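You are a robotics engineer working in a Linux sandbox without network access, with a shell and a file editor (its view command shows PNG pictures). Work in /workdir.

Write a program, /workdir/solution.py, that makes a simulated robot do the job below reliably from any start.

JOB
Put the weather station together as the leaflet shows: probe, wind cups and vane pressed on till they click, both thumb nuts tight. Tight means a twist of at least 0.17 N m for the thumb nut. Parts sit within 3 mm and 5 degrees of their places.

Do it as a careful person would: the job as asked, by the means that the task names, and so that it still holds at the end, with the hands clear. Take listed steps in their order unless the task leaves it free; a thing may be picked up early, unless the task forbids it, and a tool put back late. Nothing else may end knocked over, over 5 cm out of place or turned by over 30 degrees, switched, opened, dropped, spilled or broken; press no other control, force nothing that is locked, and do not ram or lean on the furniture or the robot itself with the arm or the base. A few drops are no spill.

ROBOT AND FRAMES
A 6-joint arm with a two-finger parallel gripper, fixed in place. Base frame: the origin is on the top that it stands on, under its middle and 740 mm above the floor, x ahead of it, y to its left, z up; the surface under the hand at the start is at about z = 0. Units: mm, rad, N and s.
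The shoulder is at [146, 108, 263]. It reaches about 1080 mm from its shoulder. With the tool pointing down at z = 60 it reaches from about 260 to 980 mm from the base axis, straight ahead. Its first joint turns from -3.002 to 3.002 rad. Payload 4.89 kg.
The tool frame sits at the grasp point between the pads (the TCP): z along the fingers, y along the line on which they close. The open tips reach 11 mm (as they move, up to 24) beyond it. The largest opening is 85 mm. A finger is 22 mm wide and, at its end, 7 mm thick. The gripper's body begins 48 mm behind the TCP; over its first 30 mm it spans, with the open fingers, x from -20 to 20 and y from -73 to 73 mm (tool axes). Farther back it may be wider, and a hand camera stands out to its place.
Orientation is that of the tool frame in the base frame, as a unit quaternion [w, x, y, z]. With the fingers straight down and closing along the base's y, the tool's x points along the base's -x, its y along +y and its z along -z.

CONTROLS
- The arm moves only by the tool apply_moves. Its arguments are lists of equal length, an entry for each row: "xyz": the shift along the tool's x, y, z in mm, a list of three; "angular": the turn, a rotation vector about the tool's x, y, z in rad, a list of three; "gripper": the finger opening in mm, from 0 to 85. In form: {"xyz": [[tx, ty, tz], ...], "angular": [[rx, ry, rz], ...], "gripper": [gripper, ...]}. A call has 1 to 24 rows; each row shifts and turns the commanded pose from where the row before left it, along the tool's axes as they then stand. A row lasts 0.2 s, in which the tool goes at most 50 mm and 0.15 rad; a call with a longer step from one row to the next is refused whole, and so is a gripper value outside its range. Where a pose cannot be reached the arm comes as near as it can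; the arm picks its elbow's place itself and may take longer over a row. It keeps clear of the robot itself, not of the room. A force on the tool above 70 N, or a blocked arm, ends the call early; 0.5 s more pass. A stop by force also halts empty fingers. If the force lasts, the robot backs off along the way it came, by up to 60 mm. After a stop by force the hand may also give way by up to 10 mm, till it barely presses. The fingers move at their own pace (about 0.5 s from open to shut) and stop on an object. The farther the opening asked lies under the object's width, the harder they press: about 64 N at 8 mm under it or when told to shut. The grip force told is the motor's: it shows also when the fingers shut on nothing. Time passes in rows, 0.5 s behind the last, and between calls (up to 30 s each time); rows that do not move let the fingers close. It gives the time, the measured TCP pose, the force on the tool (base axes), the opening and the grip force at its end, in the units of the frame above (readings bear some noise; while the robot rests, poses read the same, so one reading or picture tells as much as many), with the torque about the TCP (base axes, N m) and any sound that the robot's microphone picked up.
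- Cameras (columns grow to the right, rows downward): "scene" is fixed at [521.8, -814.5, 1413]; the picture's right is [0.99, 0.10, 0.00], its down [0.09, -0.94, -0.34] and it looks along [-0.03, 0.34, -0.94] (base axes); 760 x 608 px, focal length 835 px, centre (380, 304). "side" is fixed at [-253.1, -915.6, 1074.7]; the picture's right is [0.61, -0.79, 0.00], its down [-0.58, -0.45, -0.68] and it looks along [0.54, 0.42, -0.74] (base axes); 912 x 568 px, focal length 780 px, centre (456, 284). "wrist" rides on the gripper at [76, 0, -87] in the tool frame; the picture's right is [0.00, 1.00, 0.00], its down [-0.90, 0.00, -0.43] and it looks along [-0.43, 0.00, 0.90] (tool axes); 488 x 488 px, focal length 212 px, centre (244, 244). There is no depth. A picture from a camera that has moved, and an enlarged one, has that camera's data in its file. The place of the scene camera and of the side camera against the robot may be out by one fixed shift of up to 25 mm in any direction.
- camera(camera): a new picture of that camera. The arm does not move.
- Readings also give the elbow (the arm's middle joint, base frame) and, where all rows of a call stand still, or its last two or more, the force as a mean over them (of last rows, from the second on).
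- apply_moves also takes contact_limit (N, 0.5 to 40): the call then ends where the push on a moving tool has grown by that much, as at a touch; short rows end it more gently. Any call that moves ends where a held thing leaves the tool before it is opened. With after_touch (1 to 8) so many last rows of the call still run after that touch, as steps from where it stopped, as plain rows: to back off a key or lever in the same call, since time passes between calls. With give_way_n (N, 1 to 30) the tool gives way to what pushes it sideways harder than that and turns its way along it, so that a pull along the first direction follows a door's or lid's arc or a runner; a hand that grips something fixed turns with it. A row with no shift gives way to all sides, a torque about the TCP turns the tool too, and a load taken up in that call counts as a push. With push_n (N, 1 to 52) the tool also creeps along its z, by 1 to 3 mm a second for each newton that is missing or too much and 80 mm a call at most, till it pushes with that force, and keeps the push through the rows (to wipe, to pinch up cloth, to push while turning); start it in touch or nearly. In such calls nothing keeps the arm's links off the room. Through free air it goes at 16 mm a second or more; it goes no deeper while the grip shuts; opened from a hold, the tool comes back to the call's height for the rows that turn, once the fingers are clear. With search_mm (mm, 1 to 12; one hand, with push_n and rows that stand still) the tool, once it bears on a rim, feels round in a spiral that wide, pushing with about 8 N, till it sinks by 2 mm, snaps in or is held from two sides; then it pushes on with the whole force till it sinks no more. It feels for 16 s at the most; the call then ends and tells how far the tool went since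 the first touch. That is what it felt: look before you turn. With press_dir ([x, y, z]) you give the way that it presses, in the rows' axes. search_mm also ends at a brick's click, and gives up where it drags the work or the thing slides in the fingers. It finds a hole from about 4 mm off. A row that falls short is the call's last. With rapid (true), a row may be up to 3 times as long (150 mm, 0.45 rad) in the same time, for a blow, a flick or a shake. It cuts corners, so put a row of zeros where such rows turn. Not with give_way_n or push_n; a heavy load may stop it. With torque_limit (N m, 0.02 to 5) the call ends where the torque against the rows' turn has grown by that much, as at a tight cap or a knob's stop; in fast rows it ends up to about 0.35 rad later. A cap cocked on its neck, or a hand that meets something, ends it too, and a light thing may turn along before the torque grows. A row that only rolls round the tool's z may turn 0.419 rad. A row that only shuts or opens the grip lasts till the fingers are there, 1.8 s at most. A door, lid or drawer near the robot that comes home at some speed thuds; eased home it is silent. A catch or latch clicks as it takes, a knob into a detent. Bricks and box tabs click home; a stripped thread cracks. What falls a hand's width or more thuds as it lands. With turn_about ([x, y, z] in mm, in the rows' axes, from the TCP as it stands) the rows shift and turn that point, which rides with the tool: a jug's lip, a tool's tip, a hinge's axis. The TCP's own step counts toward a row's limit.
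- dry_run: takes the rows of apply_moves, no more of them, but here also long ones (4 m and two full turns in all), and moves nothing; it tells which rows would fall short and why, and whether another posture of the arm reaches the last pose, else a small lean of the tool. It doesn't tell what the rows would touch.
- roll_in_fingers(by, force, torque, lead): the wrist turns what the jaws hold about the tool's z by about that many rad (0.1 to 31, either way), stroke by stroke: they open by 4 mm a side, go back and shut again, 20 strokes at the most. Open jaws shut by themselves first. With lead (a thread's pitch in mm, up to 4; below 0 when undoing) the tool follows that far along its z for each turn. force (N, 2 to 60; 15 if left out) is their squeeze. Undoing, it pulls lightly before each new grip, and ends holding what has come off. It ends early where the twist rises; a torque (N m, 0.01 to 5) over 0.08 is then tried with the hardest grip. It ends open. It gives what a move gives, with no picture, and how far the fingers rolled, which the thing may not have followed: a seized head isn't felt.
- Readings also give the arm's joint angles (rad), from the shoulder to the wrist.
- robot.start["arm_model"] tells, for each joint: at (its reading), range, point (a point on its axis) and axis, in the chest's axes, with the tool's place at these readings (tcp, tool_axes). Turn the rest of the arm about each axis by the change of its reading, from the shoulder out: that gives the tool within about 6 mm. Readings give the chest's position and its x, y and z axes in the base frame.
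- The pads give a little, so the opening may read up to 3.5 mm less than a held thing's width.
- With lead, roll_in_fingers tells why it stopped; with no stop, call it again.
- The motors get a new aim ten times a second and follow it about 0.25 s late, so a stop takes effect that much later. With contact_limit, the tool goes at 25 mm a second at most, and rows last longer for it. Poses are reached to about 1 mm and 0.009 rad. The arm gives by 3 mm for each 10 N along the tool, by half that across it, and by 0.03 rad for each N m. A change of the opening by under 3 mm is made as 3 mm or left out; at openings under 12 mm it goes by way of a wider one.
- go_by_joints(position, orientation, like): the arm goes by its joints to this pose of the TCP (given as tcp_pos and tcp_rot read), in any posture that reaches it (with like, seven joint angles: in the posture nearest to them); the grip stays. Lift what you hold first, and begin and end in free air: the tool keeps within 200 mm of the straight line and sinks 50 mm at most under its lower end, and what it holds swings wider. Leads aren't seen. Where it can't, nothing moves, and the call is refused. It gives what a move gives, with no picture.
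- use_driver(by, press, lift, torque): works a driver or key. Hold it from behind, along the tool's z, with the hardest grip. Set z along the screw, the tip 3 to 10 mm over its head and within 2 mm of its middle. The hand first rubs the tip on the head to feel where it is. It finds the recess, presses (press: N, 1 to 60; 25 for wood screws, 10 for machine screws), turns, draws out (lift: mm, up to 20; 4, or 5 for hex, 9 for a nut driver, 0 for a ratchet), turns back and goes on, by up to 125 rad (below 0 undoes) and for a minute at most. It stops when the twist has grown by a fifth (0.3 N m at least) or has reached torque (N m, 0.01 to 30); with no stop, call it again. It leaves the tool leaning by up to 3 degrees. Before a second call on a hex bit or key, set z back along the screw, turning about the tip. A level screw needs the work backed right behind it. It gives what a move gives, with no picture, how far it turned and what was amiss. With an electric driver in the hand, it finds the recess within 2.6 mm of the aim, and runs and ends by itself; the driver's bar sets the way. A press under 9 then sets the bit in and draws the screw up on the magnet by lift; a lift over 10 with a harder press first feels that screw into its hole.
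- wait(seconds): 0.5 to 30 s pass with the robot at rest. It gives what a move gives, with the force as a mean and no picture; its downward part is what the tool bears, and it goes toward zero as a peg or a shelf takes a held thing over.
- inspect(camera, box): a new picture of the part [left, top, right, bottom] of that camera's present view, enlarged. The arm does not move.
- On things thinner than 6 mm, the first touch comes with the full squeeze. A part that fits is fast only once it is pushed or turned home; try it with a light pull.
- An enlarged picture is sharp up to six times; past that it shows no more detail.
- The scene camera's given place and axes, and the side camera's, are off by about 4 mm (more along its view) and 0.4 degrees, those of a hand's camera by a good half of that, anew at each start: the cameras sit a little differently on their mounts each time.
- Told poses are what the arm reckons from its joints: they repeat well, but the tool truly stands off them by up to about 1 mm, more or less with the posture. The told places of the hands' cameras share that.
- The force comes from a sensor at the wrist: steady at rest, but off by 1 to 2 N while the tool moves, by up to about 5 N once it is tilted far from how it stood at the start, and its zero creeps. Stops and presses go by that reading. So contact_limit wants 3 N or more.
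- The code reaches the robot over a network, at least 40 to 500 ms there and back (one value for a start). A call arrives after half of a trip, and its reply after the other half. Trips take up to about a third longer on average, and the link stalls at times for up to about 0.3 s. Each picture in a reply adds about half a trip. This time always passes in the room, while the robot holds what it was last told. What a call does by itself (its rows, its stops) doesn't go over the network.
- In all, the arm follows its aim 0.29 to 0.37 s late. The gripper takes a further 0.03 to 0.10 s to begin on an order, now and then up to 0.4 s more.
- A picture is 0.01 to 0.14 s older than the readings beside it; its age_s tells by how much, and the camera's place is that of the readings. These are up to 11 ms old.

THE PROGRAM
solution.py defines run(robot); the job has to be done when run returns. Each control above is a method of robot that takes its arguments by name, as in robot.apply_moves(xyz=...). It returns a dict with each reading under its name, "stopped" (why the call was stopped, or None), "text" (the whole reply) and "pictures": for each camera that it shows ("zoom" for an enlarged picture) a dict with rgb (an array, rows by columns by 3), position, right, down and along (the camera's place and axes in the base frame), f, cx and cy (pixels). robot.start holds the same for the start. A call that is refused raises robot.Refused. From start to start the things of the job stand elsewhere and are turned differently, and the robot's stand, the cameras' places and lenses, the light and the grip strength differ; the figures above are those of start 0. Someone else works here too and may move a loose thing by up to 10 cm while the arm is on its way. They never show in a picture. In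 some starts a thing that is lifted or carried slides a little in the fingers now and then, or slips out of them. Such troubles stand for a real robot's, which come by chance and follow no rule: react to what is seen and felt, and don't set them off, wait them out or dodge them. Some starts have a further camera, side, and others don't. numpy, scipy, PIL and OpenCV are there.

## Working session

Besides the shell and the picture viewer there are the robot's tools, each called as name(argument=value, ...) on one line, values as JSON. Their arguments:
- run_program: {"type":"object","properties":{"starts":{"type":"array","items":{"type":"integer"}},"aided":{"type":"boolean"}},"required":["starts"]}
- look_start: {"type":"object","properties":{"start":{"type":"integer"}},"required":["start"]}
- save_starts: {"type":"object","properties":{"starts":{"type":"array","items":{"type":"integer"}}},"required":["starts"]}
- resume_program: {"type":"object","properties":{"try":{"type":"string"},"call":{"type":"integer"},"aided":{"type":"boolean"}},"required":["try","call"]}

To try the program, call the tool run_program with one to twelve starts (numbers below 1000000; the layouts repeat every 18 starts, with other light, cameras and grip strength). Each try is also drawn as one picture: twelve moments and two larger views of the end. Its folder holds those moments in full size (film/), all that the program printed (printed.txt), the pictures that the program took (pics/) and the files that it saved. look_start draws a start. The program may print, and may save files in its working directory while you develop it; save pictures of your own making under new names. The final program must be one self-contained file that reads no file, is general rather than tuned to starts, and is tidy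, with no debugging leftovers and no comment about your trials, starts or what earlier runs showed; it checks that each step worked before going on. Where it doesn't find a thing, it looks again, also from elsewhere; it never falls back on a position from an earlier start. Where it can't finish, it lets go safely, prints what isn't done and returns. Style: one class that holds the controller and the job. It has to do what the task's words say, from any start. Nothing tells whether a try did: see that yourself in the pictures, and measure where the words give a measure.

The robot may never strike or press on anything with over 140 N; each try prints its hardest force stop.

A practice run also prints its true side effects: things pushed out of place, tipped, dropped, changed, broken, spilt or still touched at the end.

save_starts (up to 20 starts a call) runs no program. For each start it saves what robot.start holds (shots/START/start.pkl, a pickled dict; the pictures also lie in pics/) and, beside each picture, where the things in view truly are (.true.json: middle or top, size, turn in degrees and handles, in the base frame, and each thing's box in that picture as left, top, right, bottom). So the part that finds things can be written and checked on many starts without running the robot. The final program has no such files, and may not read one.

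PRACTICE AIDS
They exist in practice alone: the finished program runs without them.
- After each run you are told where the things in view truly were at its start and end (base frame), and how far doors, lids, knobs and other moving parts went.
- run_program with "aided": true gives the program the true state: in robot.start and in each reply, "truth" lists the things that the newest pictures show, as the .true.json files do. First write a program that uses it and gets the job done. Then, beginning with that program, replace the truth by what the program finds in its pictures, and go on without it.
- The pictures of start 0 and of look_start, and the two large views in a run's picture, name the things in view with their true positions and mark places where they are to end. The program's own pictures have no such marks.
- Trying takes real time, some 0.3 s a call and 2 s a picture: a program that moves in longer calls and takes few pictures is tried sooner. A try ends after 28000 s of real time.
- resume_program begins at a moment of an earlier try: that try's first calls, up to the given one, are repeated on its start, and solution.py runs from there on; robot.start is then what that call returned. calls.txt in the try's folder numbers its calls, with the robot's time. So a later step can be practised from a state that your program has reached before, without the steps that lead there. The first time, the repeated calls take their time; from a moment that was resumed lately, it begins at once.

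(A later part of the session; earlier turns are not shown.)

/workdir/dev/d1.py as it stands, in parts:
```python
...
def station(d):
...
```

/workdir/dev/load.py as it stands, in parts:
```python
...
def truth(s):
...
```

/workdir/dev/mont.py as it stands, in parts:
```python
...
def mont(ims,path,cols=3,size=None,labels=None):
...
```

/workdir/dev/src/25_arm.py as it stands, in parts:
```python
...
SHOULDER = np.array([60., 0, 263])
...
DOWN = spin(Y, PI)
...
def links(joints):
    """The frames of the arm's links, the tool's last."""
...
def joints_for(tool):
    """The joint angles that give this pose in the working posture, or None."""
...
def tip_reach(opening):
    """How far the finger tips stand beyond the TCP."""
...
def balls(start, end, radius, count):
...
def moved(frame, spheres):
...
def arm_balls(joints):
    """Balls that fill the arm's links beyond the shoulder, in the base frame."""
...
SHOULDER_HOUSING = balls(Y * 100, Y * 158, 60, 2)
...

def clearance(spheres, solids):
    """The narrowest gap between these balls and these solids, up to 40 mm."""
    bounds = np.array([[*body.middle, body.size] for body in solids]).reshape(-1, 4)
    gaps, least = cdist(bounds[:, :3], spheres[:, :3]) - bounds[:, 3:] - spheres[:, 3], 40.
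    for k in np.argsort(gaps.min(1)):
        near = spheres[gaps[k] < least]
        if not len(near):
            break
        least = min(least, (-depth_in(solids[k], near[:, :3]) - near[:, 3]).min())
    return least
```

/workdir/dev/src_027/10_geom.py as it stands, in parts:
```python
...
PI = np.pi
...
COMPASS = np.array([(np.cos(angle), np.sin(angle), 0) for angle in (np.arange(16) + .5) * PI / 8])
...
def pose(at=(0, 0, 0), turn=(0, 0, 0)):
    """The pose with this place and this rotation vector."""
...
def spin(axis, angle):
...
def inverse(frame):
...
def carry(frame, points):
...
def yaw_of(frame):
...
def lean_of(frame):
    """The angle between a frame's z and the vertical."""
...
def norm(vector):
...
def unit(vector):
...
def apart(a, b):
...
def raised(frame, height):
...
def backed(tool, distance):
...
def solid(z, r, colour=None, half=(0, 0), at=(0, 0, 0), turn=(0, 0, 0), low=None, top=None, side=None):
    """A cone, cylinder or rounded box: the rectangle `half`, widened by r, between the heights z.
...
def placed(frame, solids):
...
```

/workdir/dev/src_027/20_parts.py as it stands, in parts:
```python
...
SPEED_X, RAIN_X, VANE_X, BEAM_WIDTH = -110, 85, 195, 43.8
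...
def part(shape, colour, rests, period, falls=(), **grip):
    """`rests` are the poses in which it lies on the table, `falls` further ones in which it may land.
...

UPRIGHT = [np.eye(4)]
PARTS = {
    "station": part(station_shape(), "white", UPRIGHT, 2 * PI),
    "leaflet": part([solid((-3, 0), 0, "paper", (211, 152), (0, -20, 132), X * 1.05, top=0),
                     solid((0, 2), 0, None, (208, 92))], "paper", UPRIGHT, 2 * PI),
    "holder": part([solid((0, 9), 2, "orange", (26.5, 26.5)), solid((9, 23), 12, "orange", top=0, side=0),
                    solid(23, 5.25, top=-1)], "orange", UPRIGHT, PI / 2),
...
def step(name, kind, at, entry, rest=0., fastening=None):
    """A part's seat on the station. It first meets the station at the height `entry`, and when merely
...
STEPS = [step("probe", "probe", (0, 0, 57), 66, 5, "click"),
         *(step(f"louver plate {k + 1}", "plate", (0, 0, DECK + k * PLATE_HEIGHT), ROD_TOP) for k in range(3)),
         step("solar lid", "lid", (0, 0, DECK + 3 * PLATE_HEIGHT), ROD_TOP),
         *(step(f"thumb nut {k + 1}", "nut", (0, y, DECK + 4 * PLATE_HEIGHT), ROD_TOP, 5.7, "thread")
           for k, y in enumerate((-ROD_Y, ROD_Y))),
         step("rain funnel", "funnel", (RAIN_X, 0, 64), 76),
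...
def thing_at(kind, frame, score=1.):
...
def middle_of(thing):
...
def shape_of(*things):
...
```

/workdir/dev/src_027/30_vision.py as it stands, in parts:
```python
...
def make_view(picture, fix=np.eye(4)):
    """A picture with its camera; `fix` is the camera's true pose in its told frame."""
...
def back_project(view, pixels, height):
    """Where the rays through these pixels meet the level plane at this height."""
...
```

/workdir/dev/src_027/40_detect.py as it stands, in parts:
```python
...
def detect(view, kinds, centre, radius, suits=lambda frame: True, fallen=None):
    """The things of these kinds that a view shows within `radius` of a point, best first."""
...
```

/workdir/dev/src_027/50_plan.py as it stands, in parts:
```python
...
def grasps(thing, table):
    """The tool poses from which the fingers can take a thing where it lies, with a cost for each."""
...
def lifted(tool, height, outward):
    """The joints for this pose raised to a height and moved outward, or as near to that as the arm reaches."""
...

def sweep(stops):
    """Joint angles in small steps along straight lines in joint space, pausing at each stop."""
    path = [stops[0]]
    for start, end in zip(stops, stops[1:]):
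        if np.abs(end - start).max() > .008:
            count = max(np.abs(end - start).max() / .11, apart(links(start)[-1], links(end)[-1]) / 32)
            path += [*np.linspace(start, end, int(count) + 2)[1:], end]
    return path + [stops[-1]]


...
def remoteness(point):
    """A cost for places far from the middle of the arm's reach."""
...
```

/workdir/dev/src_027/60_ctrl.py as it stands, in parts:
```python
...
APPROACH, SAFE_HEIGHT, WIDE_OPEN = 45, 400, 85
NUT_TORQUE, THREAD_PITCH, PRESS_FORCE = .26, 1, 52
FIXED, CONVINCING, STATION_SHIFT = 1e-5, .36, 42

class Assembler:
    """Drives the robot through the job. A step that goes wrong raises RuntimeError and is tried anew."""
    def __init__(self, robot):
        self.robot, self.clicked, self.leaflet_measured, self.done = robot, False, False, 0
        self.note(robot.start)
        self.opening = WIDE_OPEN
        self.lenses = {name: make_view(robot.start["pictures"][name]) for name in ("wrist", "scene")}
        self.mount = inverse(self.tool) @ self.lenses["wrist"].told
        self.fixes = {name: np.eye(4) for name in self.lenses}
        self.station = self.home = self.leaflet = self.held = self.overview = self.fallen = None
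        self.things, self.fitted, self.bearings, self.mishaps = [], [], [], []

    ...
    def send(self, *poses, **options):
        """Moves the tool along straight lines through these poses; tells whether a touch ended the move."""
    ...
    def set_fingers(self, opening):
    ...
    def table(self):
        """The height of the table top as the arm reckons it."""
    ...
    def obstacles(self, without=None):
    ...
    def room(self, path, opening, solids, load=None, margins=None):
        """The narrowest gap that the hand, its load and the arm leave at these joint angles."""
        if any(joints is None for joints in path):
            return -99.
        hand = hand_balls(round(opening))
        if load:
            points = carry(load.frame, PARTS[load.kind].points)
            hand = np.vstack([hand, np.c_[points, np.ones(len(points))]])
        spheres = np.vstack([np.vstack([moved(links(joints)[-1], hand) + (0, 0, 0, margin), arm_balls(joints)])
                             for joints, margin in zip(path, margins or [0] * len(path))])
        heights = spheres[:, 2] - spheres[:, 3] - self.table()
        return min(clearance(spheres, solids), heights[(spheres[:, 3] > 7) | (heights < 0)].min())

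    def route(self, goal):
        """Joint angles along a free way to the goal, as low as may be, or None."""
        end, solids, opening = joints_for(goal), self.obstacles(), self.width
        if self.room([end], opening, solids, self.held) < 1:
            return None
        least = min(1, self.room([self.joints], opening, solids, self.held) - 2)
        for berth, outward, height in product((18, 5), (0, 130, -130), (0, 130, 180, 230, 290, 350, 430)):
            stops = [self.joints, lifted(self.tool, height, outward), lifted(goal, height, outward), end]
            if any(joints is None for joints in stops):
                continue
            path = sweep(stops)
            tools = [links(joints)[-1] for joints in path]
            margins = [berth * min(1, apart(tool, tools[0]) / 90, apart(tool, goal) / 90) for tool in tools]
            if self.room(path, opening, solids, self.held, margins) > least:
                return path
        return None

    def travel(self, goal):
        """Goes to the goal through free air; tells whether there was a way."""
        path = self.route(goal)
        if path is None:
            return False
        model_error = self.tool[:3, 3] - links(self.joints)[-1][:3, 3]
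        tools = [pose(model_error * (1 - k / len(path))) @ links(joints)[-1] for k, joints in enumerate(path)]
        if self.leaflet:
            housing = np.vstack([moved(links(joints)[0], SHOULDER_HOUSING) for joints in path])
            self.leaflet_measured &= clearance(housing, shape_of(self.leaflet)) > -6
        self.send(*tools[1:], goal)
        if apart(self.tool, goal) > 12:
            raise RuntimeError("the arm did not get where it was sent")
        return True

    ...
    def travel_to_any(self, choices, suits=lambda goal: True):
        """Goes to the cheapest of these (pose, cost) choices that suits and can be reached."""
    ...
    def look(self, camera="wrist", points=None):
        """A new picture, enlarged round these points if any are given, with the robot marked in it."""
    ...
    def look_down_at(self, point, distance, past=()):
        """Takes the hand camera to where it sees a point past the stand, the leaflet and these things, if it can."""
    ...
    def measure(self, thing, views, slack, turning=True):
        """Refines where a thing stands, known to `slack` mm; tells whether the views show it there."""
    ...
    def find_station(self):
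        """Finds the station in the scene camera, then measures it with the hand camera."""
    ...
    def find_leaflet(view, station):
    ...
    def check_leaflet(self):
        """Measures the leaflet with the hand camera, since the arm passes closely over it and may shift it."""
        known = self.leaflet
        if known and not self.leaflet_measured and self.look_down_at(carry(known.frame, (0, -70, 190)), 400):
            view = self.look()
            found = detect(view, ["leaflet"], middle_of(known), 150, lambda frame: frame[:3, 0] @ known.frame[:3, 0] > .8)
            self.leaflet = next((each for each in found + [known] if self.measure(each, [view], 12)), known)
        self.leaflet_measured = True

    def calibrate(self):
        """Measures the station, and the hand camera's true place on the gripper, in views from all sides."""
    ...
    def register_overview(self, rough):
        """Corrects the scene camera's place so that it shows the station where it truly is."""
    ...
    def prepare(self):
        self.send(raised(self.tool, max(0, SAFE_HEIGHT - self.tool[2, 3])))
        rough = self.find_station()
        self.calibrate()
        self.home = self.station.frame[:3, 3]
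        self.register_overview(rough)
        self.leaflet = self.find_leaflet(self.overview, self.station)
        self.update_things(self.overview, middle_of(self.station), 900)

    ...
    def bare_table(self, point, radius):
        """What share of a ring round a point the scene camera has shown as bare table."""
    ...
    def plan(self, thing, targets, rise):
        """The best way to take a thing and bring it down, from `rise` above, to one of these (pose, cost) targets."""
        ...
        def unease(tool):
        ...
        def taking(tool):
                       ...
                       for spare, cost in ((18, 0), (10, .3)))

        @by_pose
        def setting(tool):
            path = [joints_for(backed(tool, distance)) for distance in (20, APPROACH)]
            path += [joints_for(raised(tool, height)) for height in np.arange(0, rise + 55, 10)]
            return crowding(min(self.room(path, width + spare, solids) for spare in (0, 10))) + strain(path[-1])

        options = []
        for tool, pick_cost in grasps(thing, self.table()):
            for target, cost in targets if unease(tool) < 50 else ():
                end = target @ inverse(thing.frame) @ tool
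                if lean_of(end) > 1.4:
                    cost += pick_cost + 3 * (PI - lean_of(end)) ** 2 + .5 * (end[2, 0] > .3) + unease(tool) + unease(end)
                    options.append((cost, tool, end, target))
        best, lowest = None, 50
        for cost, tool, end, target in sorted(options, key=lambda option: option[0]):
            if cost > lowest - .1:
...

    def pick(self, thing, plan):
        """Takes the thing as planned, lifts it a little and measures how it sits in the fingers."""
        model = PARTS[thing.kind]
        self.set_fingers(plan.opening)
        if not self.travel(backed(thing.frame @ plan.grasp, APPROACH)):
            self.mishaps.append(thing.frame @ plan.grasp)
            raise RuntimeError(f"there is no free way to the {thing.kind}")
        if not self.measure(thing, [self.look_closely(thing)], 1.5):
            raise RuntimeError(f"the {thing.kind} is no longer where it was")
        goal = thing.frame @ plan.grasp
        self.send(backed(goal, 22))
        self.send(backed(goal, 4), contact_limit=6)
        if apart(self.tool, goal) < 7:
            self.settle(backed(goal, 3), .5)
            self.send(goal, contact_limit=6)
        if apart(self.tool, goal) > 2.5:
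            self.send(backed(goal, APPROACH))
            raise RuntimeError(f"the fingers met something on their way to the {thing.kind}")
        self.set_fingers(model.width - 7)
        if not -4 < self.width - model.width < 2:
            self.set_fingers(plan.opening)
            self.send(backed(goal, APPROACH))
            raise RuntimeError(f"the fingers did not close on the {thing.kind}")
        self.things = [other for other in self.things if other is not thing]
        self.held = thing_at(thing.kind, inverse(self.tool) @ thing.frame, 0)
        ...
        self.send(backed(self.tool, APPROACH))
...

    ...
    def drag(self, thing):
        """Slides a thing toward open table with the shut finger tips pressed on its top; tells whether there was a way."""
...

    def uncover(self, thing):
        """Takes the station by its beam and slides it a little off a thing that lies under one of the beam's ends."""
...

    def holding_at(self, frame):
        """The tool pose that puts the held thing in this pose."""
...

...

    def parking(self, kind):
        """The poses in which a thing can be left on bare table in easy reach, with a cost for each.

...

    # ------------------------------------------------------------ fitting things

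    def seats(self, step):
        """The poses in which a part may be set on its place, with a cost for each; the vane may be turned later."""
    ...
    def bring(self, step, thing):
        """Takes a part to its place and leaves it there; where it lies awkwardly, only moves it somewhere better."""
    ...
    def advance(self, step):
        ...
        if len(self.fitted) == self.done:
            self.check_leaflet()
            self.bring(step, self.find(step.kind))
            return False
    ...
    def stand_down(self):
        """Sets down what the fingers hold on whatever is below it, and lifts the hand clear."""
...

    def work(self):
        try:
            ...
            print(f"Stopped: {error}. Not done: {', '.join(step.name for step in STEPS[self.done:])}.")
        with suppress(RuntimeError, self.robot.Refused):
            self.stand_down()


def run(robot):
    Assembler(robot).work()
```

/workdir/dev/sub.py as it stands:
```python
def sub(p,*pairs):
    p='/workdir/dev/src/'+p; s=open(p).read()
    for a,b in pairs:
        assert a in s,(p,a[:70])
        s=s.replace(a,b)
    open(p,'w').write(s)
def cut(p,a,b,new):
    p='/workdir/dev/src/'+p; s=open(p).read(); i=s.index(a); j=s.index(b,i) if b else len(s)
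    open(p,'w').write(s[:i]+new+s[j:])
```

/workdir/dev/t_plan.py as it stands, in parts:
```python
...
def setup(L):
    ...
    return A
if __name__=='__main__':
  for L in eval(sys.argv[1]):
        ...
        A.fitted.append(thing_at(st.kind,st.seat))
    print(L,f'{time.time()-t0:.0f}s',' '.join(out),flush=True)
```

run_program(starts=[9], aided=true)

```text
start 9: the program ran to its end; ended at 6 s after 4 calls; force stops 0; side effects: none; picture: runs/030_start9/film.png
truly, at the start (base frame, mm): weather station base middle [511.0, 78.0, 66.0], turned 44.0 degrees; louver plate middle [196.0, -58.0, 8.0], turned 39.0 degrees; louver plate middle [483.0, -115.0, 8.0], turned -15.0 degrees; louver plate middle [178.0, -402.0, 8.0], turned 76.0 degrees; solar lid middle [220.0, -268.0, 9.0], turned 56.0 degrees; rain funnel middle [520.0, 279.0, 30.0], turned -23.0 degrees; temperature probe middle [391.0, -43.0, 8.0], turned -148.0 degrees; thumb nut middle [283.0, -222.0, 7.0], turned -144.0 degrees; thumb nut middle [367.0, 120.0, 7.0], turned -51.0 degrees; wind cup wheel middle [887.0, 329.0, 25.0], turned 22.0 degrees; wind vane middle [756.0, 412.0, 14.0], turned 12.0 degrees; weather station leaflet middle [276.0, 298.0, 133.0], turned 56.0 degrees
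truly, at the end (base frame, mm): weather station base middle [511.0, 78.0, 66.0], turned 44.0 degrees; louver plate middle [196.0, -58.0, 8.0], turned 39.0 degrees; louver plate middle [483.0, -115.0, 8.0], turned -15.0 degrees; louver plate middle [178.0, -402.0, 8.0], turned 76.0 degrees; solar lid middle [220.0, -268.0, 9.0], turned 56.0 degrees; rain funnel middle [520.0, 279.0, 30.0], turned -23.0 degrees; temperature probe middle [391.0, -43.0, 8.0], turned -148.0 degrees; thumb nut middle [283.0, -222.0, 7.0], turned -144.0 degrees; thumb nut middle [367.0, 120.0, 7.0], turned -51.0 degrees; wind cup wheel middle [887.0, 329.0, 25.0], turned 22.0 degrees; wind vane middle [756.0, 412.0, 14.0], turned 12.0 degrees; weather station leaflet middle [281.0, 299.0, 133.0], turned 56.0 degrees
True
```

```bash
cd /workdir && ls runs/030_start9/pics; python3 - <<'EOF'
import sys,glob; sys.path.insert(0,'/workdir/dev')
from mont import mont
from PIL import Image
import numpy as np
ims=[np.array(Image.open(f).convert('RGB')) for f in sorted(glob.glob('/workdir/runs/030_start9/pics/*wrist.png'))]+[np.array(Image.open(f).convert('RGB')) for f in sorted(glob.glob('/workdir/runs/030_start9/film/*.png'))[-1:]]
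mont(ims,'/workdir/dev/view/a.png',2,700)
EOF
```

```text
000_scene.json
000_scene.png
000_side.json
000_side.png
000_wrist.json
000_wrist.png
002_wrist.json
002_wrist.png
005_wrist.json
005_wrist.png
```

View /workdir/dev/view/a.png

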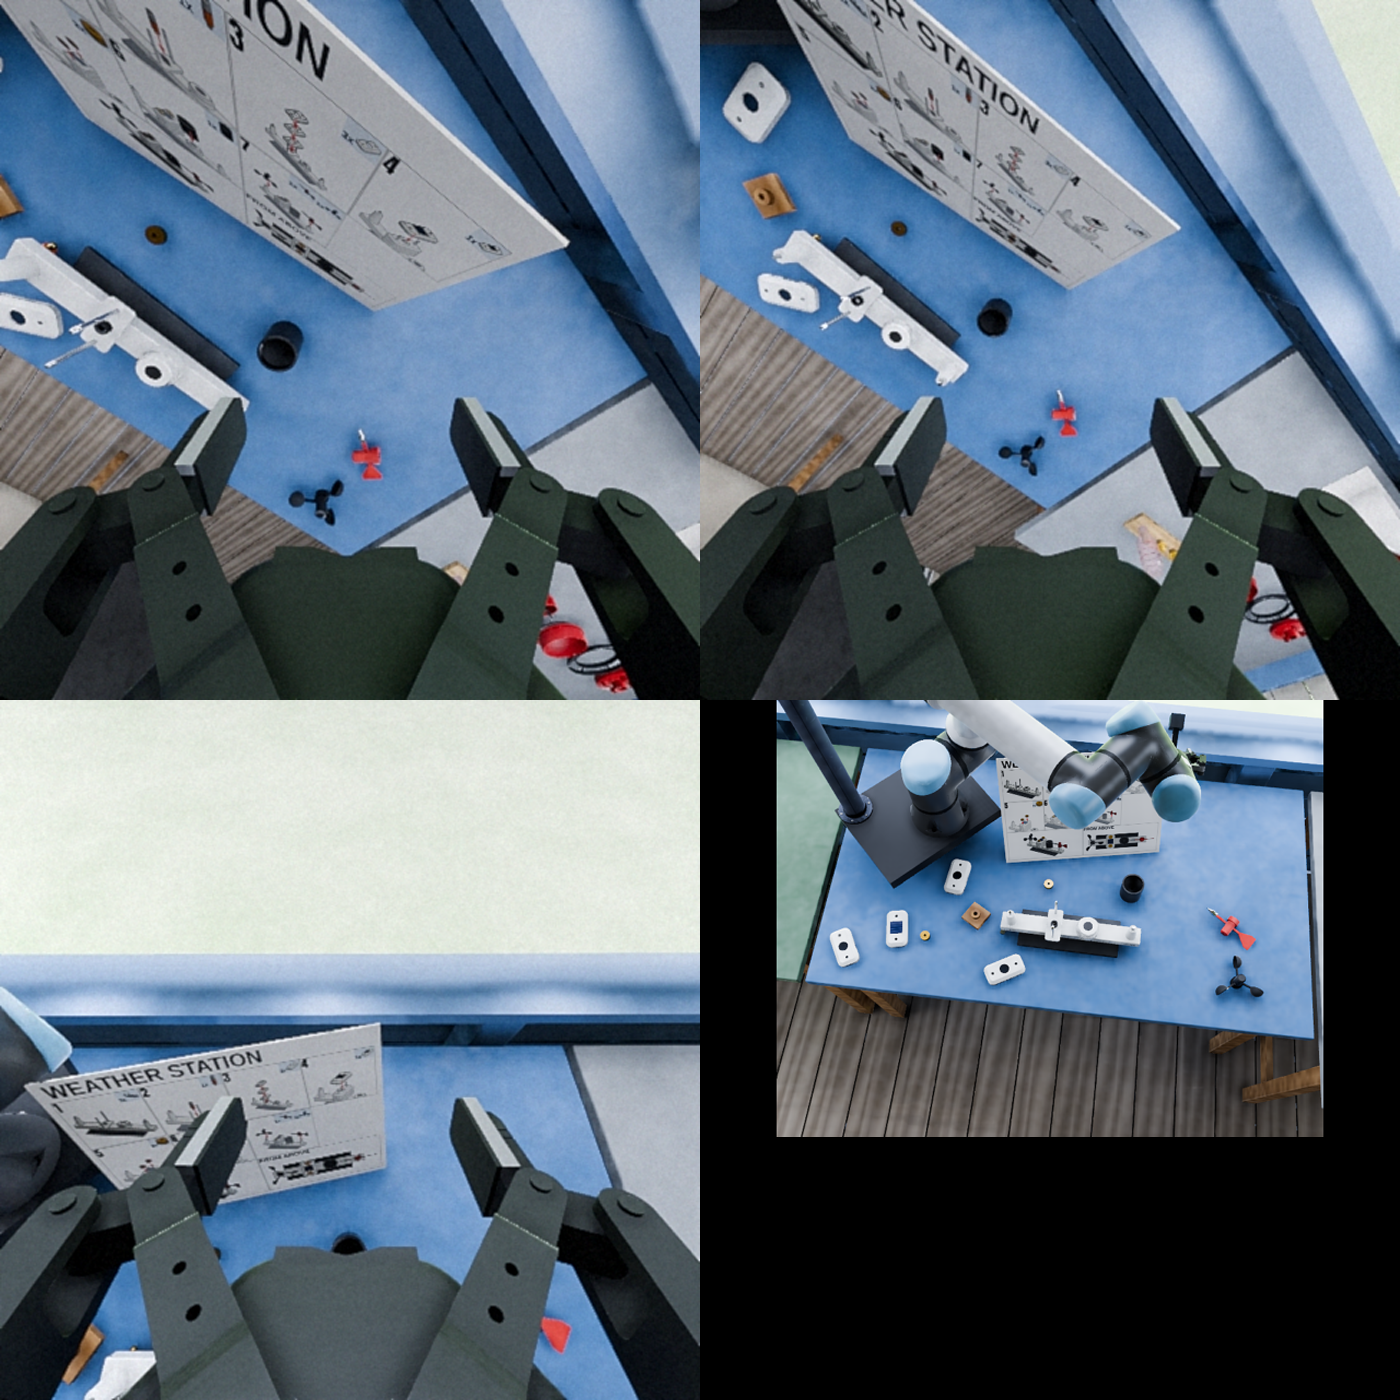

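```bash
cd /workdir && cat > dev/d7.py <<'EOF'
exec(open('/workdir/dev/load.py').read())
from PIL import Image
np.set_printoptions(suppress=True,precision=1)
def V(f):
    j=json.load(open(f+'.json')); j['rgb']=np.array(Image.open(f+'.png').convert('RGB')); return make_view(j)
a=V('/workdir/runs/030_start9/pics/005_wrist'); b=V('/workdir/runs/030_start9/pics/002_wrist')
n=np.array([-.7071,.7071,0]); s=488/700
def ray(v,p):
    d=v.frame[:3,:3]@np.r_[(np.array(p)*s-v.centre)/v.f,1]; e=v.frame[:3,3]
    return np.array([e@n,e[2]]),np.array([d@n,d[2]])
def meet(p,q):
    (e1,d1),(e2,d2)=ray(a,p),ray(b,q); t=np.linalg.solve(np.c_[d1,-d2],e2-e1); return e1+t[0]*d1
print('table back',back_project(a,np.array([500,347])*s,0)@n, back_project(b,np.array([450,150])*s,0)@n)
print('sill front',meet((600,316),(520,130)))
print('sill back',meet((600,254),(660,80)))
print('front',back_project(b,np.array([200,415])*s,0)@n)
for L in range(18):
    T=truth(L); lf=[t for t in T if t['kind']=='leaflet']; st=[t for t in T if t['kind']=='station'][0]
    if lf:
        t=lf[0]; y=np.radians(round(st['yaw']/45)*45); m=np.array([-np.sin(y),np.cos(y),0]); m*=np.sign(m@(np.array(t['centre'])-st['centre']))
        print(L,st['yaw'],t['yaw'],round(m@st['centre']),round(m@t['centre']))
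EOF
python3 dev/d7.py
```

```text
table back 205.1613918584399 203.25942715173412
sill front [324.9 -64.1]
sill back [467.5   6.3]
front -518.0384899799734
0 0.0 -7.0 -250 37
1 175.0 -177.0 229 421
3 20.0 42.0 215 339
4 46.0 45.0 -279 20
5 90.0 79.0 -300 42
6 92.0 94.0 -318 32
7 46.0 40.0 -239 107
8 42.0 52.0 -292 48
9 44.0 56.0 -306 16
10 45.0 55.0 -309 55
11 52.0 48.0 -296 38
12 46.0 45.0 -308 36
13 45.0 45.0 -300 24
15 90.0 91.0 -297 9
16 45.0 41.0 -250 86
17 50.0 50.0 -299 45
```

```bash
cd /workdir && python3 - <<'EOF'
exec(open('/workdir/dev/sub.py').read())
sub('20_parts.py',
('''UPRIGHT = [np.eye(4)]
''','''UPRIGHT = [np.eye(4)]
BOARD = pose((0, -20, 132), X * 1.05)
'''),
('''part([solid((-3, 0), 0, "paper", (211, 152), (0, -20, 132), X * 1.05, top=0),
                     solid((0, 2), 0, None, (208, 92))], "paper", UPRIGHT, 2 * PI),''',
'''part(placed(BOARD, [solid((-3, 0), 0, "paper", (211, 152), top=0)]) + [solid((0, 2), 0, None, (208, 92))],
                    "paper", UPRIGHT, 2 * PI),'''))
sub('25_arm.py',('''def clearance(spheres, solids):''','''def shoulder_gap(swings, solids):
    """The narrowest gap that the shoulder's housing leaves to these solids at these angles of the first joint."""
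    return clearance(np.vstack([moved(pose(SHOULDER, Z * swing), SHOULDER_HOUSING) for swing in swings]), solids)


def clearance(spheres, solids):'''))
sub('50_plan.py',('''def sweep(stops):''','''def detours(start, goal, load):
    """Lists of stops, as joint angles, on ways from one tool pose to another; those that keep a load low come first."""
    if load and norm((goal - start)[:2, 3]) > 170:
        climb = np.diff([carry(tool @ load.frame, PARTS[load.kind].points)[:, 2].min() for tool in (start, goal)])[0]
        for beside in sorted((pose(way * 130) @ goal for way in COMPASS), key=lambda tool: apart(tool, start))[:6 * (climb > 50)]:
            yield [joints_for(raised(beside, -climb)), joints_for(beside)]
    for outward, height in product((0, 130, -130), (0, 130, 180, 230, 290, 350, 430)):
        yield [lifted(start, height, outward), lifted(goal, height, outward)]


def sweep(stops):'''))
sub('60_ctrl.py',
('''        self.robot, self.clicked, self.leaflet_measured, self.done = robot, False, False, 0
''','''        self.robot, self.done = robot, 0
        self.clicked = self.leaflet_measured = self.sparing_leaflet = False
'''),
('''        self.station = self.home = self.leaflet = self.held = self.overview = self.fallen = None
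''','''        self.station = self.home = self.leaflet = self.leaflet_home = self.held = self.overview = self.fallen = None
'''),
('''        spheres = np.vstack([np.vstack([moved(links(joints)[-1], hand) + (0, 0, 0, margin), arm_balls(joints)])
                             for joints, margin in zip(path, margins or [0] * len(path))])
''','''        spheres = np.vstack([np.vstack([moved(links(joints)[-1], hand) + (0, 0, 0, margin),
                                        arm_balls(joints) + (0, 0, 0, margin / 2)])
                             for joints, margin in zip(path, margins or [0] * len(path))])
'''),
('''        for berth, outward, height in product((18, 5), (0, 130, -130), (0, 130, 180, 230, 290, 350, 430)):
            stops = [self.joints, lifted(self.tool, height, outward), lifted(goal, height, outward), end]
            if any(joints is None for joints in stops):
                continue
            path = sweep(stops)
''','''        for berth, stops in product((18, 5), detours(self.tool, goal, self.held)):
            if any(joints is None for joints in stops):
                continue
            path = sweep([self.joints, *stops, end])
'''),
('''        if self.leaflet:
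            housing = np.vstack([moved(links(joints)[0], SHOULDER_HOUSING) for joints in path])
            self.leaflet_measured &= clearance(housing, shape_of(self.leaflet)) > -6
''','''        if self.leaflet and shoulder_gap([joints[0] for joints in path], shape_of(self.leaflet)) < 0:
            if self.sparing_leaflet:
                return False
            self.leaflet_measured = False
'''),
('''        """Measures the leaflet with the hand camera, since the arm passes closely over it and may shift it."""
        known = self.leaflet
        if known and not self.leaflet_measured and self.look_down_at(carry(known.frame, (0, -70, 190)), 400):
            view = self.look()
            found = detect(view, ["leaflet"], middle_of(known), 150, lambda frame: frame[:3, 0] @ known.frame[:3, 0] > .8)
            self.leaflet = next((each for each in found + [known] if self.measure(each, [view], 12)), known)
        self.leaflet_measured = True
''','''        """Measures the leaflet with the hand camera, since the arm passes closely over it; tells whether it could."""
        known, seen, self.leaflet_measured = self.leaflet, None, True
        if known and self.look_down_at(carry(known.frame, (0, -70, 190)), 400):
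            view = self.look()
            found = detect(view, ["leaflet"], middle_of(known), 150, lambda frame: frame[:3, 0] @ known.frame[:3, 0] > .8)
            seen = next((each for each in found + [known] if self.measure(each, [view], 12)), None)
        self.leaflet, self.leaflet_measured = seen or known, True
        return seen is not None

    def slide_leaflet(self, goal):
        """Takes the leaflet by its upper edge and slides it to a place."""
        edge = self.leaflet.frame @ BOARD @ pose((0, 156, -1.5))
        self.slide(self.leaflet, [edge @ pose(X * along, X * PI / 2) @ spin(Y, lean) @ spin(Z, turn)
                                  for along, lean, turn in product((0, 60), (0, .4, -.4), (0, PI))],
                   44, (goal - self.leaflet.frame[:3, 3]) * (1, 1, 0))
        if not self.check_leaflet() or norm((goal - self.leaflet.frame[:3, 3])[:2]) > 15:
            raise RuntimeError("the leaflet did not go where it was slid")

    def clear_shoulder(self):
        """Slides the leaflet aside, for the time being, if it stands where the shoulder's housing would sweep it off."""
        def gap(shift):
            return shoulder_gap(np.arange(-2, 1.2, .04), placed(pose(shift), shape_of(self.leaflet)))

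        view = self.look("scene")
        for rough in detect(view, ["station"], SHOULDER * (1, 1, 0), 1050)[:1]:
            self.leaflet = self.find_leaflet(view, rough)
        self.sparing_leaflet = True
        with suppress(RuntimeError):
            if self.leaflet and gap(0 * X) < 15 and self.check_leaflet() and gap(0 * X) < -4:
                along, self.leaflet_home = self.leaflet.frame[:3, 0], self.leaflet.frame[:3, 3]
                away = along * np.sign(along @ (self.leaflet_home - SHOULDER))
                self.slide_leaflet(self.leaflet_home + away * next((far for far in range(15, 120, 5) if gap(away * far) > 12), 120))
        self.sparing_leaflet = False
        self.leaflet = self.leaflet if self.leaflet_measured else None
'''),
('''        rough = self.find_station()
        self.calibrate()
        self.home = self.station.frame[:3, 3]
        self.register_overview(rough)
        self.leaflet = self.find_leaflet(self.overview, self.station)
''','''        self.clear_shoulder()
        rough = self.find_station()
        self.calibrate()
        self.home = self.station.frame[:3, 3]
        self.register_overview(rough)
        if not self.leaflet_measured:
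            self.leaflet = self.find_leaflet(self.overview, self.station)
'''),
('''            self.check_leaflet()
            self.bring(''','''            if not self.leaflet_measured:
                self.check_leaflet()
            self.bring('''),
('''        with suppress(RuntimeError, self.robot.Refused):
            self.stand_down()
''','''        with suppress(RuntimeError, self.robot.Refused):
            self.stand_down()
        if self.leaflet_home is not None:
            self.put_leaflet_back()
'''),
('''    def work(self):''','''    def put_leaflet_back(self):
        for _ in range(3):
            with suppress(RuntimeError, self.robot.Refused):
                self.sparing_leaflet = False
                self.check_leaflet()
                self.sparing_leaflet = shoulder_gap(self.joints[:1], shape_of(self.leaflet)) > 0
                return self.slide_leaflet(self.leaflet_home)
        print("Not done: the leaflet is not back in its place.")

    def work(self):'''))
cut('60_ctrl.py','''    def uncover(self, thing):''','''    def holding_at(''','''    def slide(self, thing, grips, opening, shift):
        """Takes a big thing by one of these grips and slides it along the table."""
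        solids = self.obstacles()

        def free(goal):
            return self.room([joints_for(backed(goal, -depth)) for depth in range(0, 91, 15)], opening, solids) > 3

        self.set_fingers(opening)
        if not self.travel_to_any(((backed(grip, 90), k / 20) for k, grip in enumerate(grips)), free):
            raise RuntimeError(f"the fingers cannot get at the {thing.kind}")
        above = self.tool
        if self.send(backed(above, -90), contact_limit=6):
            self.send(above)
            raise RuntimeError(f"the fingers met something on their way to the {thing.kind}")
        self.set_fingers(0)
        self.send(*(pose(shift * k / 12) @ self.tool for k in range(1, 13)))
        thing.frame = pose(shift) @ thing.frame
        self.set_fingers(opening)
        self.send(backed(self.tool, 90))

    def uncover(self, thing):
        """Takes the station by its beam and slides it a little off a thing that lies under one of the beam's ends."""
        frame, (x, y, _) = self.station.frame, carry(inverse(self.station.frame), middle_of(thing))
        shift, opening = frame[:3, 0] * STATION_SHIFT * np.sign(RAIN_X - x), BEAM_WIDTH + 16
        outline_then = moved(pose(shift) @ frame, np.c_[PARTS["station"].points, np.zeros(len(PARTS["station"].points))])
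        if (abs(y) > 50 or not SPEED_X - 60 < x < VANE_X + 60 or norm(frame[:3, 3] + shift - self.home) > STATION_SHIFT + 4
                or clearance(outline_then, shape_of(*self.things)) < 2):
            raise RuntimeError(f"the fingers cannot get at the {thing.kind}")
        self.slide(self.station, [frame @ pose((along, 0, 34 + tip_reach(opening)), Z * turn) @ spin(Y, lean) @ DOWN
                                  for lean, along, turn in product((0, .25, -.25), (-60, 42.5, 145), (0, PI))], opening, shift)
        self.calibrate()

''')
cut('60_ctrl.py','''    def parking(self, kind):''','''    # ------------------------------------------------------------ fitting things''','''    def parking(self, kind, as_fallen=True):
        """The poses in which a thing can be left on bare table in easy reach, with a cost for each.

        One that has landed upside down is left leaning, so that it tips over the right way, or else as it is.
        """
        model, solids, spots = PARTS[kind], self.obstacles(), []
        rests = [(rest, 0) for rest in model.rests]
        for fall in model.falls if kind == self.fallen else ():
            if lean_of(fall) > 2:
                rests.append((raised(spin(X, LEANING), -carry(spin(X, LEANING), model.hulls)[..., 2].min()), 0))
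            rests += [(fall, 12 * (lean_of(fall) > 2))] * (as_fallen or lean_of(fall) < 2)
        for x, y in product(range(-360, 450, 40), range(-200, 250, 40)):
            spot = carry(self.station.frame, (x, y, 0))
            if self.bare_table(spot, model.radius + 25) > .9:
                gap = clearance(balls(spot, spot + Z * 60, model.radius + 30, 3), solids)
                spots.append((remoteness(spot) + norm(spot - self.tool[:3, 3]) / 400 - gap / 15 + 3, x, y, gap))
        spots = [(cost, self.station.frame @ pose((x, y, 0))) for cost, x, y, gap in sorted(spots) if gap > -10][:24:4]
        return [(spot @ spin(Z, turn) @ pose(-carry(rest, model.middle) * (1, 1, 0)) @ rest, cost + extra)
                for (cost, spot), (rest, extra), turn in product(spots, rests, np.arange(12) * PI / 6)]

    def put_down(self, step):
        """Lays the held thing on the table, if possible so that it can be taken on from there."""
        solids, righted = self.obstacles(), self.parking(step.kind, as_fallen=False)
        goals = [(raised(tool, 25), cost + 3 * (PI - lean_of(tool)) ** 2) for frame, cost in self.parking(step.kind)
                 if lean_of(tool := self.holding_at(frame)) > 1.4]

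        def roomy(goal):
            return self.room([joints_for(raised(goal, -25)), joints_for(backed(goal, 25))], self.width + 10, solids) > -.5

        def handy(goal):
            thing = thing_at(step.kind, raised(goal, -25) @ self.held.frame)
            if not roomy(goal):
                return False
            if lean_of(thing.frame) > 2:
                return self.plan(thing, righted, 0)
            return abs(lean_of(thing.frame) - LEANING) < .1 or self.plan(thing, self.seats(step), step.rise)

        if not (self.travel_to_any(goals, handy) or self.travel_to_any(goals, roomy)):
            raise RuntimeError(f"there is nowhere to put the {step.kind} down")
        self.send(raised(self.tool, -33), contact_limit=4)
        self.things.append(self.let_go())

''')
sub('60_ctrl.py',('FIXED, CONVINCING, STATION_SHIFT = 1e-5, .36, 42','FIXED, CONVINCING, STATION_SHIFT, LEANING = 1e-5, .36, 42, 1.2'))
EOF
cat > dev/t_fall.py <<'EOF'
# dry test: can a part that has fallen anywhere be brought to its seat?
exec(open('/workdir/dev/t_plan.py').read().split("if __name__")[0])
import random
class Dry2(Dry):
    def measure_held(s): pass
    def pick(s,thing,plan):
        s.opening=s.width=plan.opening
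        if not s.travel(backed(thing.frame@plan.grasp,APPROACH)):
            s.mishaps.append(thing.frame@plan.grasp); raise RuntimeError('noway')
        s.things=[o for o in s.things if o is not thing]; s.held=thing_at(thing.kind,inverse(plan.grasp)); s.opening=s.width=PARTS[thing.kind].width
    def let_go(s):
        t=Assembler.let_go(s); m=PARTS[t.kind]
        if abs(lean_of(t.frame)-LEANING)<.1:
            s.out.append('lean'); t.frame=pose(middle_of(t)*(1,1,0)+unit(t.frame[:3,2]*(1,1,0))*-30,Z*yaw_of(t.frame))
        else: t.frame=raised(t.frame,8); s.out.append('park%.0f'%np.degrees(lean_of(t.frame)))
        return t
rng=np.random.default_rng(int(sys.argv[2]))
for L in eval(sys.argv[1]):
  for k in (1,3,4,5,6,7,8,9,0):
    A=setup(L); A.__class__=Dry2; st=STEPS[k]; m=PARTS[st.kind]; A.out=[]; t0=time.time()
    for s in STEPS[:k+1]:
        c=[t for t in A.things if t.kind==s.kind]
        if c: t=min(c,key=lambda t:remoteness(middle_of(t))); A.things=[o for o in A.things if o is not t]
        if s is not st: A.fitted.append(thing_at(s.kind,s.seat))
    src=middle_of(t); dst=carry(A.station.frame,st.seat[:3,3]); rests=m.falls or m.rests
    for _ in range(500):
        p=(src+(dst-src)*rng.random()+rng.normal(0,50,3))*(1,1,0); rest=rests[rng.integers(len(rests))]
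        f=pose(p,Z*rng.random()*7)@pose(-carry(rest,m.middle)*(1,1,0))@rest
        pts=carry(f,m.points)
        if clearance(np.c_[pts,0*pts[:,0]],A.obstacles())>1 and A.bare_table(p,m.radius)>.5: break
    t=thing_at(st.kind,f); A.things.append(t); A.fallen=st.kind; ok=False
    for r in range(7):
        try:
            if not A.look_down_at(np.append(middle_of(t)[:2],8),270,[A.station]): A.out.append('NOLOOK')
            if A.plan(t,A.seats(st),st.rise): ok=True; break
            if pl:=A.plan(t,A.parking(t.kind),0): A.pick(t,pl); A.put_down(st); t=A.things[-1]
            elif A.drag(t): A.out.append('drag')
            else: A.uncover(t); A.out.append('uncover')
        except RuntimeError as e:
            A.out.append(str(e)[:25])
            if A.held: break
    print(L,st.kind,'%.0f'%np.degrees(lean_of(f)),carry(inverse(A.station.frame),p)[:2].round(),'OK' if ok else 'FAIL',*A.out,f'{time.time()-t0:.0f}s',flush=True)
EOF
(python3 dev/t_fall.py "(0,2,4,6)" 1 > /tmp/f1.txt 2>&1 &  python3 dev/t_fall.py "(9,5,10,15)" 2 > /tmp/f2.txt 2>&1; wait); cat /tmp/f1.txt /tmp/f2.txt
```

```text
Traceback (most recent call last):
  File "/workdir/dev/t_fall.py", line 36, in <module>
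    if pl:=A.plan(t,A.parking(t.kind),0): A.pick(t,pl); A.put_down(st); t=A.things[-1]
                                                        ~~~~~~~~~~^^^^
  File "/workdir/dev/src/60_ctrl.py", line 573, in put_down
    solids, righted = self.obstacles(), self.parking(step.kind, as_fallen=False)
                                        ~~~~~~~~~~~~^^^^^^^^^^^^^^^^^^^^^^^^^^^^
  File "/workdir/dev/src/60_ctrl.py", line 561, in parking
    rests += [(fall, 12 * (lean_of(fall) > 2))] * (as_fallen or lean_of(fall) < 2)
             ~~~~~~~~~~~~~~~~~~~~~~~~~~~~~~~~~~~^~~~~~~~~~~~~~~~~~~~~~~~~~~~~~~~~~
TypeError: can't multiply sequence by non-int of type 'numpy.bool'
Traceback (most recent call last):
  File "/workdir/dev/t_fall.py", line 36, in <module>
    if pl:=A.plan(t,A.parking(t.kind),0): A.pick(t,pl); A.put_down(st); t=A.things[-1]
                                                        ~~~~~~~~~~^^^^
  File "/workdir/dev/src/60_ctrl.py", line 573, in put_down
    solids, righted = self.obstacles(), self.parking(step.kind, as_fallen=False)
                                        ~~~~~~~~~~~~^^^^^^^^^^^^^^^^^^^^^^^^^^^^
  File "/workdir/dev/src/60_ctrl.py", line 561, in parking
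    rests += [(fall, 12 * (lean_of(fall) > 2))] * (as_fallen or lean_of(fall) < 2)
             ~~~~~~~~~~~~~~~~~~~~~~~~~~~~~~~~~~~^~~~~~~~~~~~~~~~~~~~~~~~~~~~~~~~~~
TypeError: can't multiply sequence by non-int of type 'numpy.bool'
```

```bash
cd /workdir && python3 - <<'EOF'
exec(open('/workdir/dev/sub.py').read())
sub('60_ctrl.py',('''            if lean_of(fall) > 2:
                rests.append((raised(spin(X, LEANING), -carry(spin(X, LEANING), model.hulls)[..., 2].min()), 0))
            rests += [(fall, 12 * (lean_of(fall) > 2))] * (as_fallen or lean_of(fall) < 2)
''','''            if lean_of(fall) < 2:
                rests.append((fall, 0))
            else:
                rests.append((raised(spin(X, LEANING), -carry(spin(X, LEANING), model.hulls)[..., 2].min()), 0))
                rests += [(fall, 12)] * as_fallen
'''))
EOF
(python3 dev/t_fall.py "(0,2,4,6)" 1 > /tmp/f1.txt 2>&1 &  python3 dev/t_fall.py "(9,5,10,15)" 2 > /tmp/f2.txt 2>&1; wait); cat /tmp/f1.txt /tmp/f2.txt
```

```text
Still running in the background as job /tmp/bash_jobs.1000/f12280505a20 (pid 5956).
```

```bash
cat /tmp/f1.txt /tmp/f2.txt
```

```text
0 plate 180 [ -2. -96.] FAIL park180 noway noway noway noway noway park180 5s
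0 plate 180 [-139.  146.] FAIL drag drag drag drag drag drag drag 2s
0 lid 180 [-111.  -74.] OK lean 0s
0 nut 180 [ 158. -176.] OK park90 5s
0 nut 90 [ 17. 124.] OK 1s
0 funnel 90 [223.  87.] OK 0s
0 wheel 0 [ 144. -140.] OK 1s
0 vane 0 [141.  67.] OK 0s
0 probe 90 [ -50. -114.] OK 1s
2 plate 180 [480. 108.] OK lean 0s
2 plate 180 [  15. -203.] OK park180 lean 1s
2 lid 180 [619.  92.] OK lean 0s
2 nut 90 [94. 72.] OK 1s
2 nut 90 [177. -67.] OK 1s
2 funnel 90 [  -8. -100.] OK 0s
2 wheel 0 [-147.   49.] OK 0s
2 vane 0 [-267. -118.] OK 0s
2 probe 90 [123.  98.] OK 1s
4 plate 180 [-125. -125.] OK lean 1s
4 plate 180 [-156. -131.] OK lean 0s
4 lid 180 [-312.   13.] OK lean 0s
4 nut 180 [ 90. -67.] OK park180 park90 12s
4 nut 90 [ 250. -179.] OK 1s
4 funnel 90 [285. -28.] OK 0s
4 wheel 0 [ 367. -140.] OK 1s
4 vane 0 [364. 114.] OK 0s
4 probe 90 [-112.  -67.] OK 1s
6 plate 180 [-44. 141.] FAIL drag drag drag drag drag drag drag 2s
6 plate 180 [-184. -138.] FAIL drag drag park180 park180 park180 park180 park180 5s
6 lid 180 [-401.  101.] OK drag drag lean 1s
6 nut 90 [-66. -67.] OK park90 4s
6 nut 180 [113. -84.] FAIL park180 park180 park180 park180 park180 park180 park180 260s
6 funnel 90 [89. 98.] OK 0s
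6 wheel 0 [ 327. -112.] OK 0s
6 vane 0 [369.  17.] OK 0s
6 probe 90 [ -67. -107.] OK park90 3s
9 plate 180 [-116.  -85.] OK park180 lean 1s
9 plate 180 [-145.   52.] OK drag park180 lean 1s
9 lid 180 [-151.  -58.] OK lean 0s
9 nut 90 [-136.   49.] OK park90 5s
9 nut 180 [-220.  -50.] FAIL park180 park180 park180 park180 park180 park180 park180 442s
9 funnel 90 [141. 132.] OK 0s
9 wheel 0 [428. -40.] OK 1s
9 vane 0 [371.  -3.] OK 0s
9 probe 90 [-145.  -39.] OK 0s
5 plate 180 [-228.  151.] FAIL park180 park180 park180 park180 park180 park180 park180 2s
5 plate 180 [-211.  -99.] OK lean 0s
5 lid 180 [-205.  -65.] OK lean 0s
5 nut 90 [ -21. -154.] OK 2s
5 nut 180 [ 16. 120.] FAIL park180 park180 park180 park180 park180 park180 park180 126s
```

```bash
cd /workdir && kill -- -$(cat /tmp/bash_jobs.1000/f12280505a20/pid); python3 - <<'EOF'
exec(open('/workdir/dev/sub.py').read())
cut('60_ctrl.py','''        options = []
        for tool, pick_cost in grasps(''','''    def pick(self''','''        frames, costs, options = np.array([frame for frame, _ in targets]), np.array([cost for _, cost in targets]), []
        for tool, pick_cost in grasps(thing, self.table()) if targets else ():
            ends = frames @ inverse(thing.frame) @ tool
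            slants = np.arccos(np.clip(-ends[:, 2, 2], -1, 1))
            totals = costs + pick_cost + unease(tool) + 3 * slants ** 2 + .5 * (ends[:, 2, 0] > .3)
            options += [(totals[k], tool, ends[k], frames[k]) for k in np.flatnonzero((slants < MOST_SLANT) & (totals < 50))]
        best, lowest = None, 50
        for cost, tool, end, target in sorted(options, key=lambda option: option[0]):
            if cost > lowest - .1:
                break
            if (cost := cost + taking(tool)[0]) < lowest and (cost := cost + unease(end)) < lowest:
                if (cost := cost + setting(end)) < lowest:
                    best, lowest = SimpleNamespace(grasp=inverse(thing.frame) @ tool, opening=taking(tool)[1], target=target), cost
        return best

''')
sub('60_ctrl.py',('STATION_SHIFT, LEANING = 1e-5, .36, 42, 1.2','STATION_SHIFT, LEANING, MOST_SLANT = 1e-5, .36, 42, 1.2, 1.74'),
('''        spots = [(cost, self.station.frame @ pose((x, y, 0))) for cost, x, y, gap in sorted(spots) if gap > -10][:24:4]
        return [(spot @ spin(Z, turn) @ pose(-carry(rest, model.middle) * (1, 1, 0)) @ rest, cost + extra)
                for (cost, spot), (rest, extra), turn in product(spots, rests, np.arange(12) * PI / 6)]
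''','''        chosen = []
        for cost, x, y, gap in sorted(spots):
            spot = self.station.frame @ pose((x, y, 0))
            if gap > -10 and len(chosen) < 7 and all(apart(spot, other) > 75 for _, other in chosen):
                chosen.append((cost, spot))
        return [(spot @ spin(Z, turn) @ pose(-carry(rest, model.middle) * (1, 1, 0)) @ rest, cost + extra)
                for (cost, spot), (rest, extra), turn in product(chosen, rests, np.arange(12) * PI / 6)]
'''),
('''if lean_of(tool := self.holding_at(frame)) > 1.4]''','''if PI - lean_of(tool := self.holding_at(frame)) < MOST_SLANT]'''))
EOF
(timeout 500 python3 dev/t_fall.py "(0,2,4,6)" 1 > /tmp/f1.txt 2>&1 &  timeout 500 python3 dev/t_fall.py "(9,5,10,15)" 2 > /tmp/f2.txt 2>&1; wait); cat /tmp/f1.txt /tmp/f2.txt | grep -v "OK [0-9]*s$"
```

```text
0 plate 180 [ -2. -96.] FAIL park180 park180 park180 park180 park180 park180 park180 2s
0 plate 180 [-139.  146.] FAIL drag drag drag drag drag drag drag 1s
0 lid 180 [-111.  -74.] OK lean 0s
0 nut 180 [ 158. -176.] OK park90 4s
2 plate 180 [480. 108.] OK lean 0s
2 plate 180 [  15. -203.] OK park180 lean 1s
2 lid 180 [619.  92.] OK lean 0s
4 plate 180 [-125. -125.] OK lean 0s
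4 plate 180 [-156. -131.] OK lean 0s
4 lid 180 [-312.   13.] OK lean 0s
4 nut 180 [ 90. -67.] OK park180 park90 11s
6 plate 180 [-44. 141.] FAIL drag drag drag drag drag drag drag 1s
6 plate 180 [-184. -138.] FAIL drag drag park180 park180 park180 park180 park180 3s
6 lid 180 [-401.  101.] OK drag drag lean 1s
6 nut 90 [-66. -67.] OK park90 2s
6 nut 180 [113. -84.] FAIL park180 park180 park180 park180 park180 park180 park180 280s
6 probe 90 [ -67. -107.] OK park90 2s
9 plate 180 [-116.  -85.] OK park180 lean 1s
9 plate 180 [-145.   52.] OK drag park180 lean 1s
9 lid 180 [-151.  -58.] OK lean 0s
9 nut 90 [-136.   49.] OK park90 4sbash: kill: (-5956) - No such process
```

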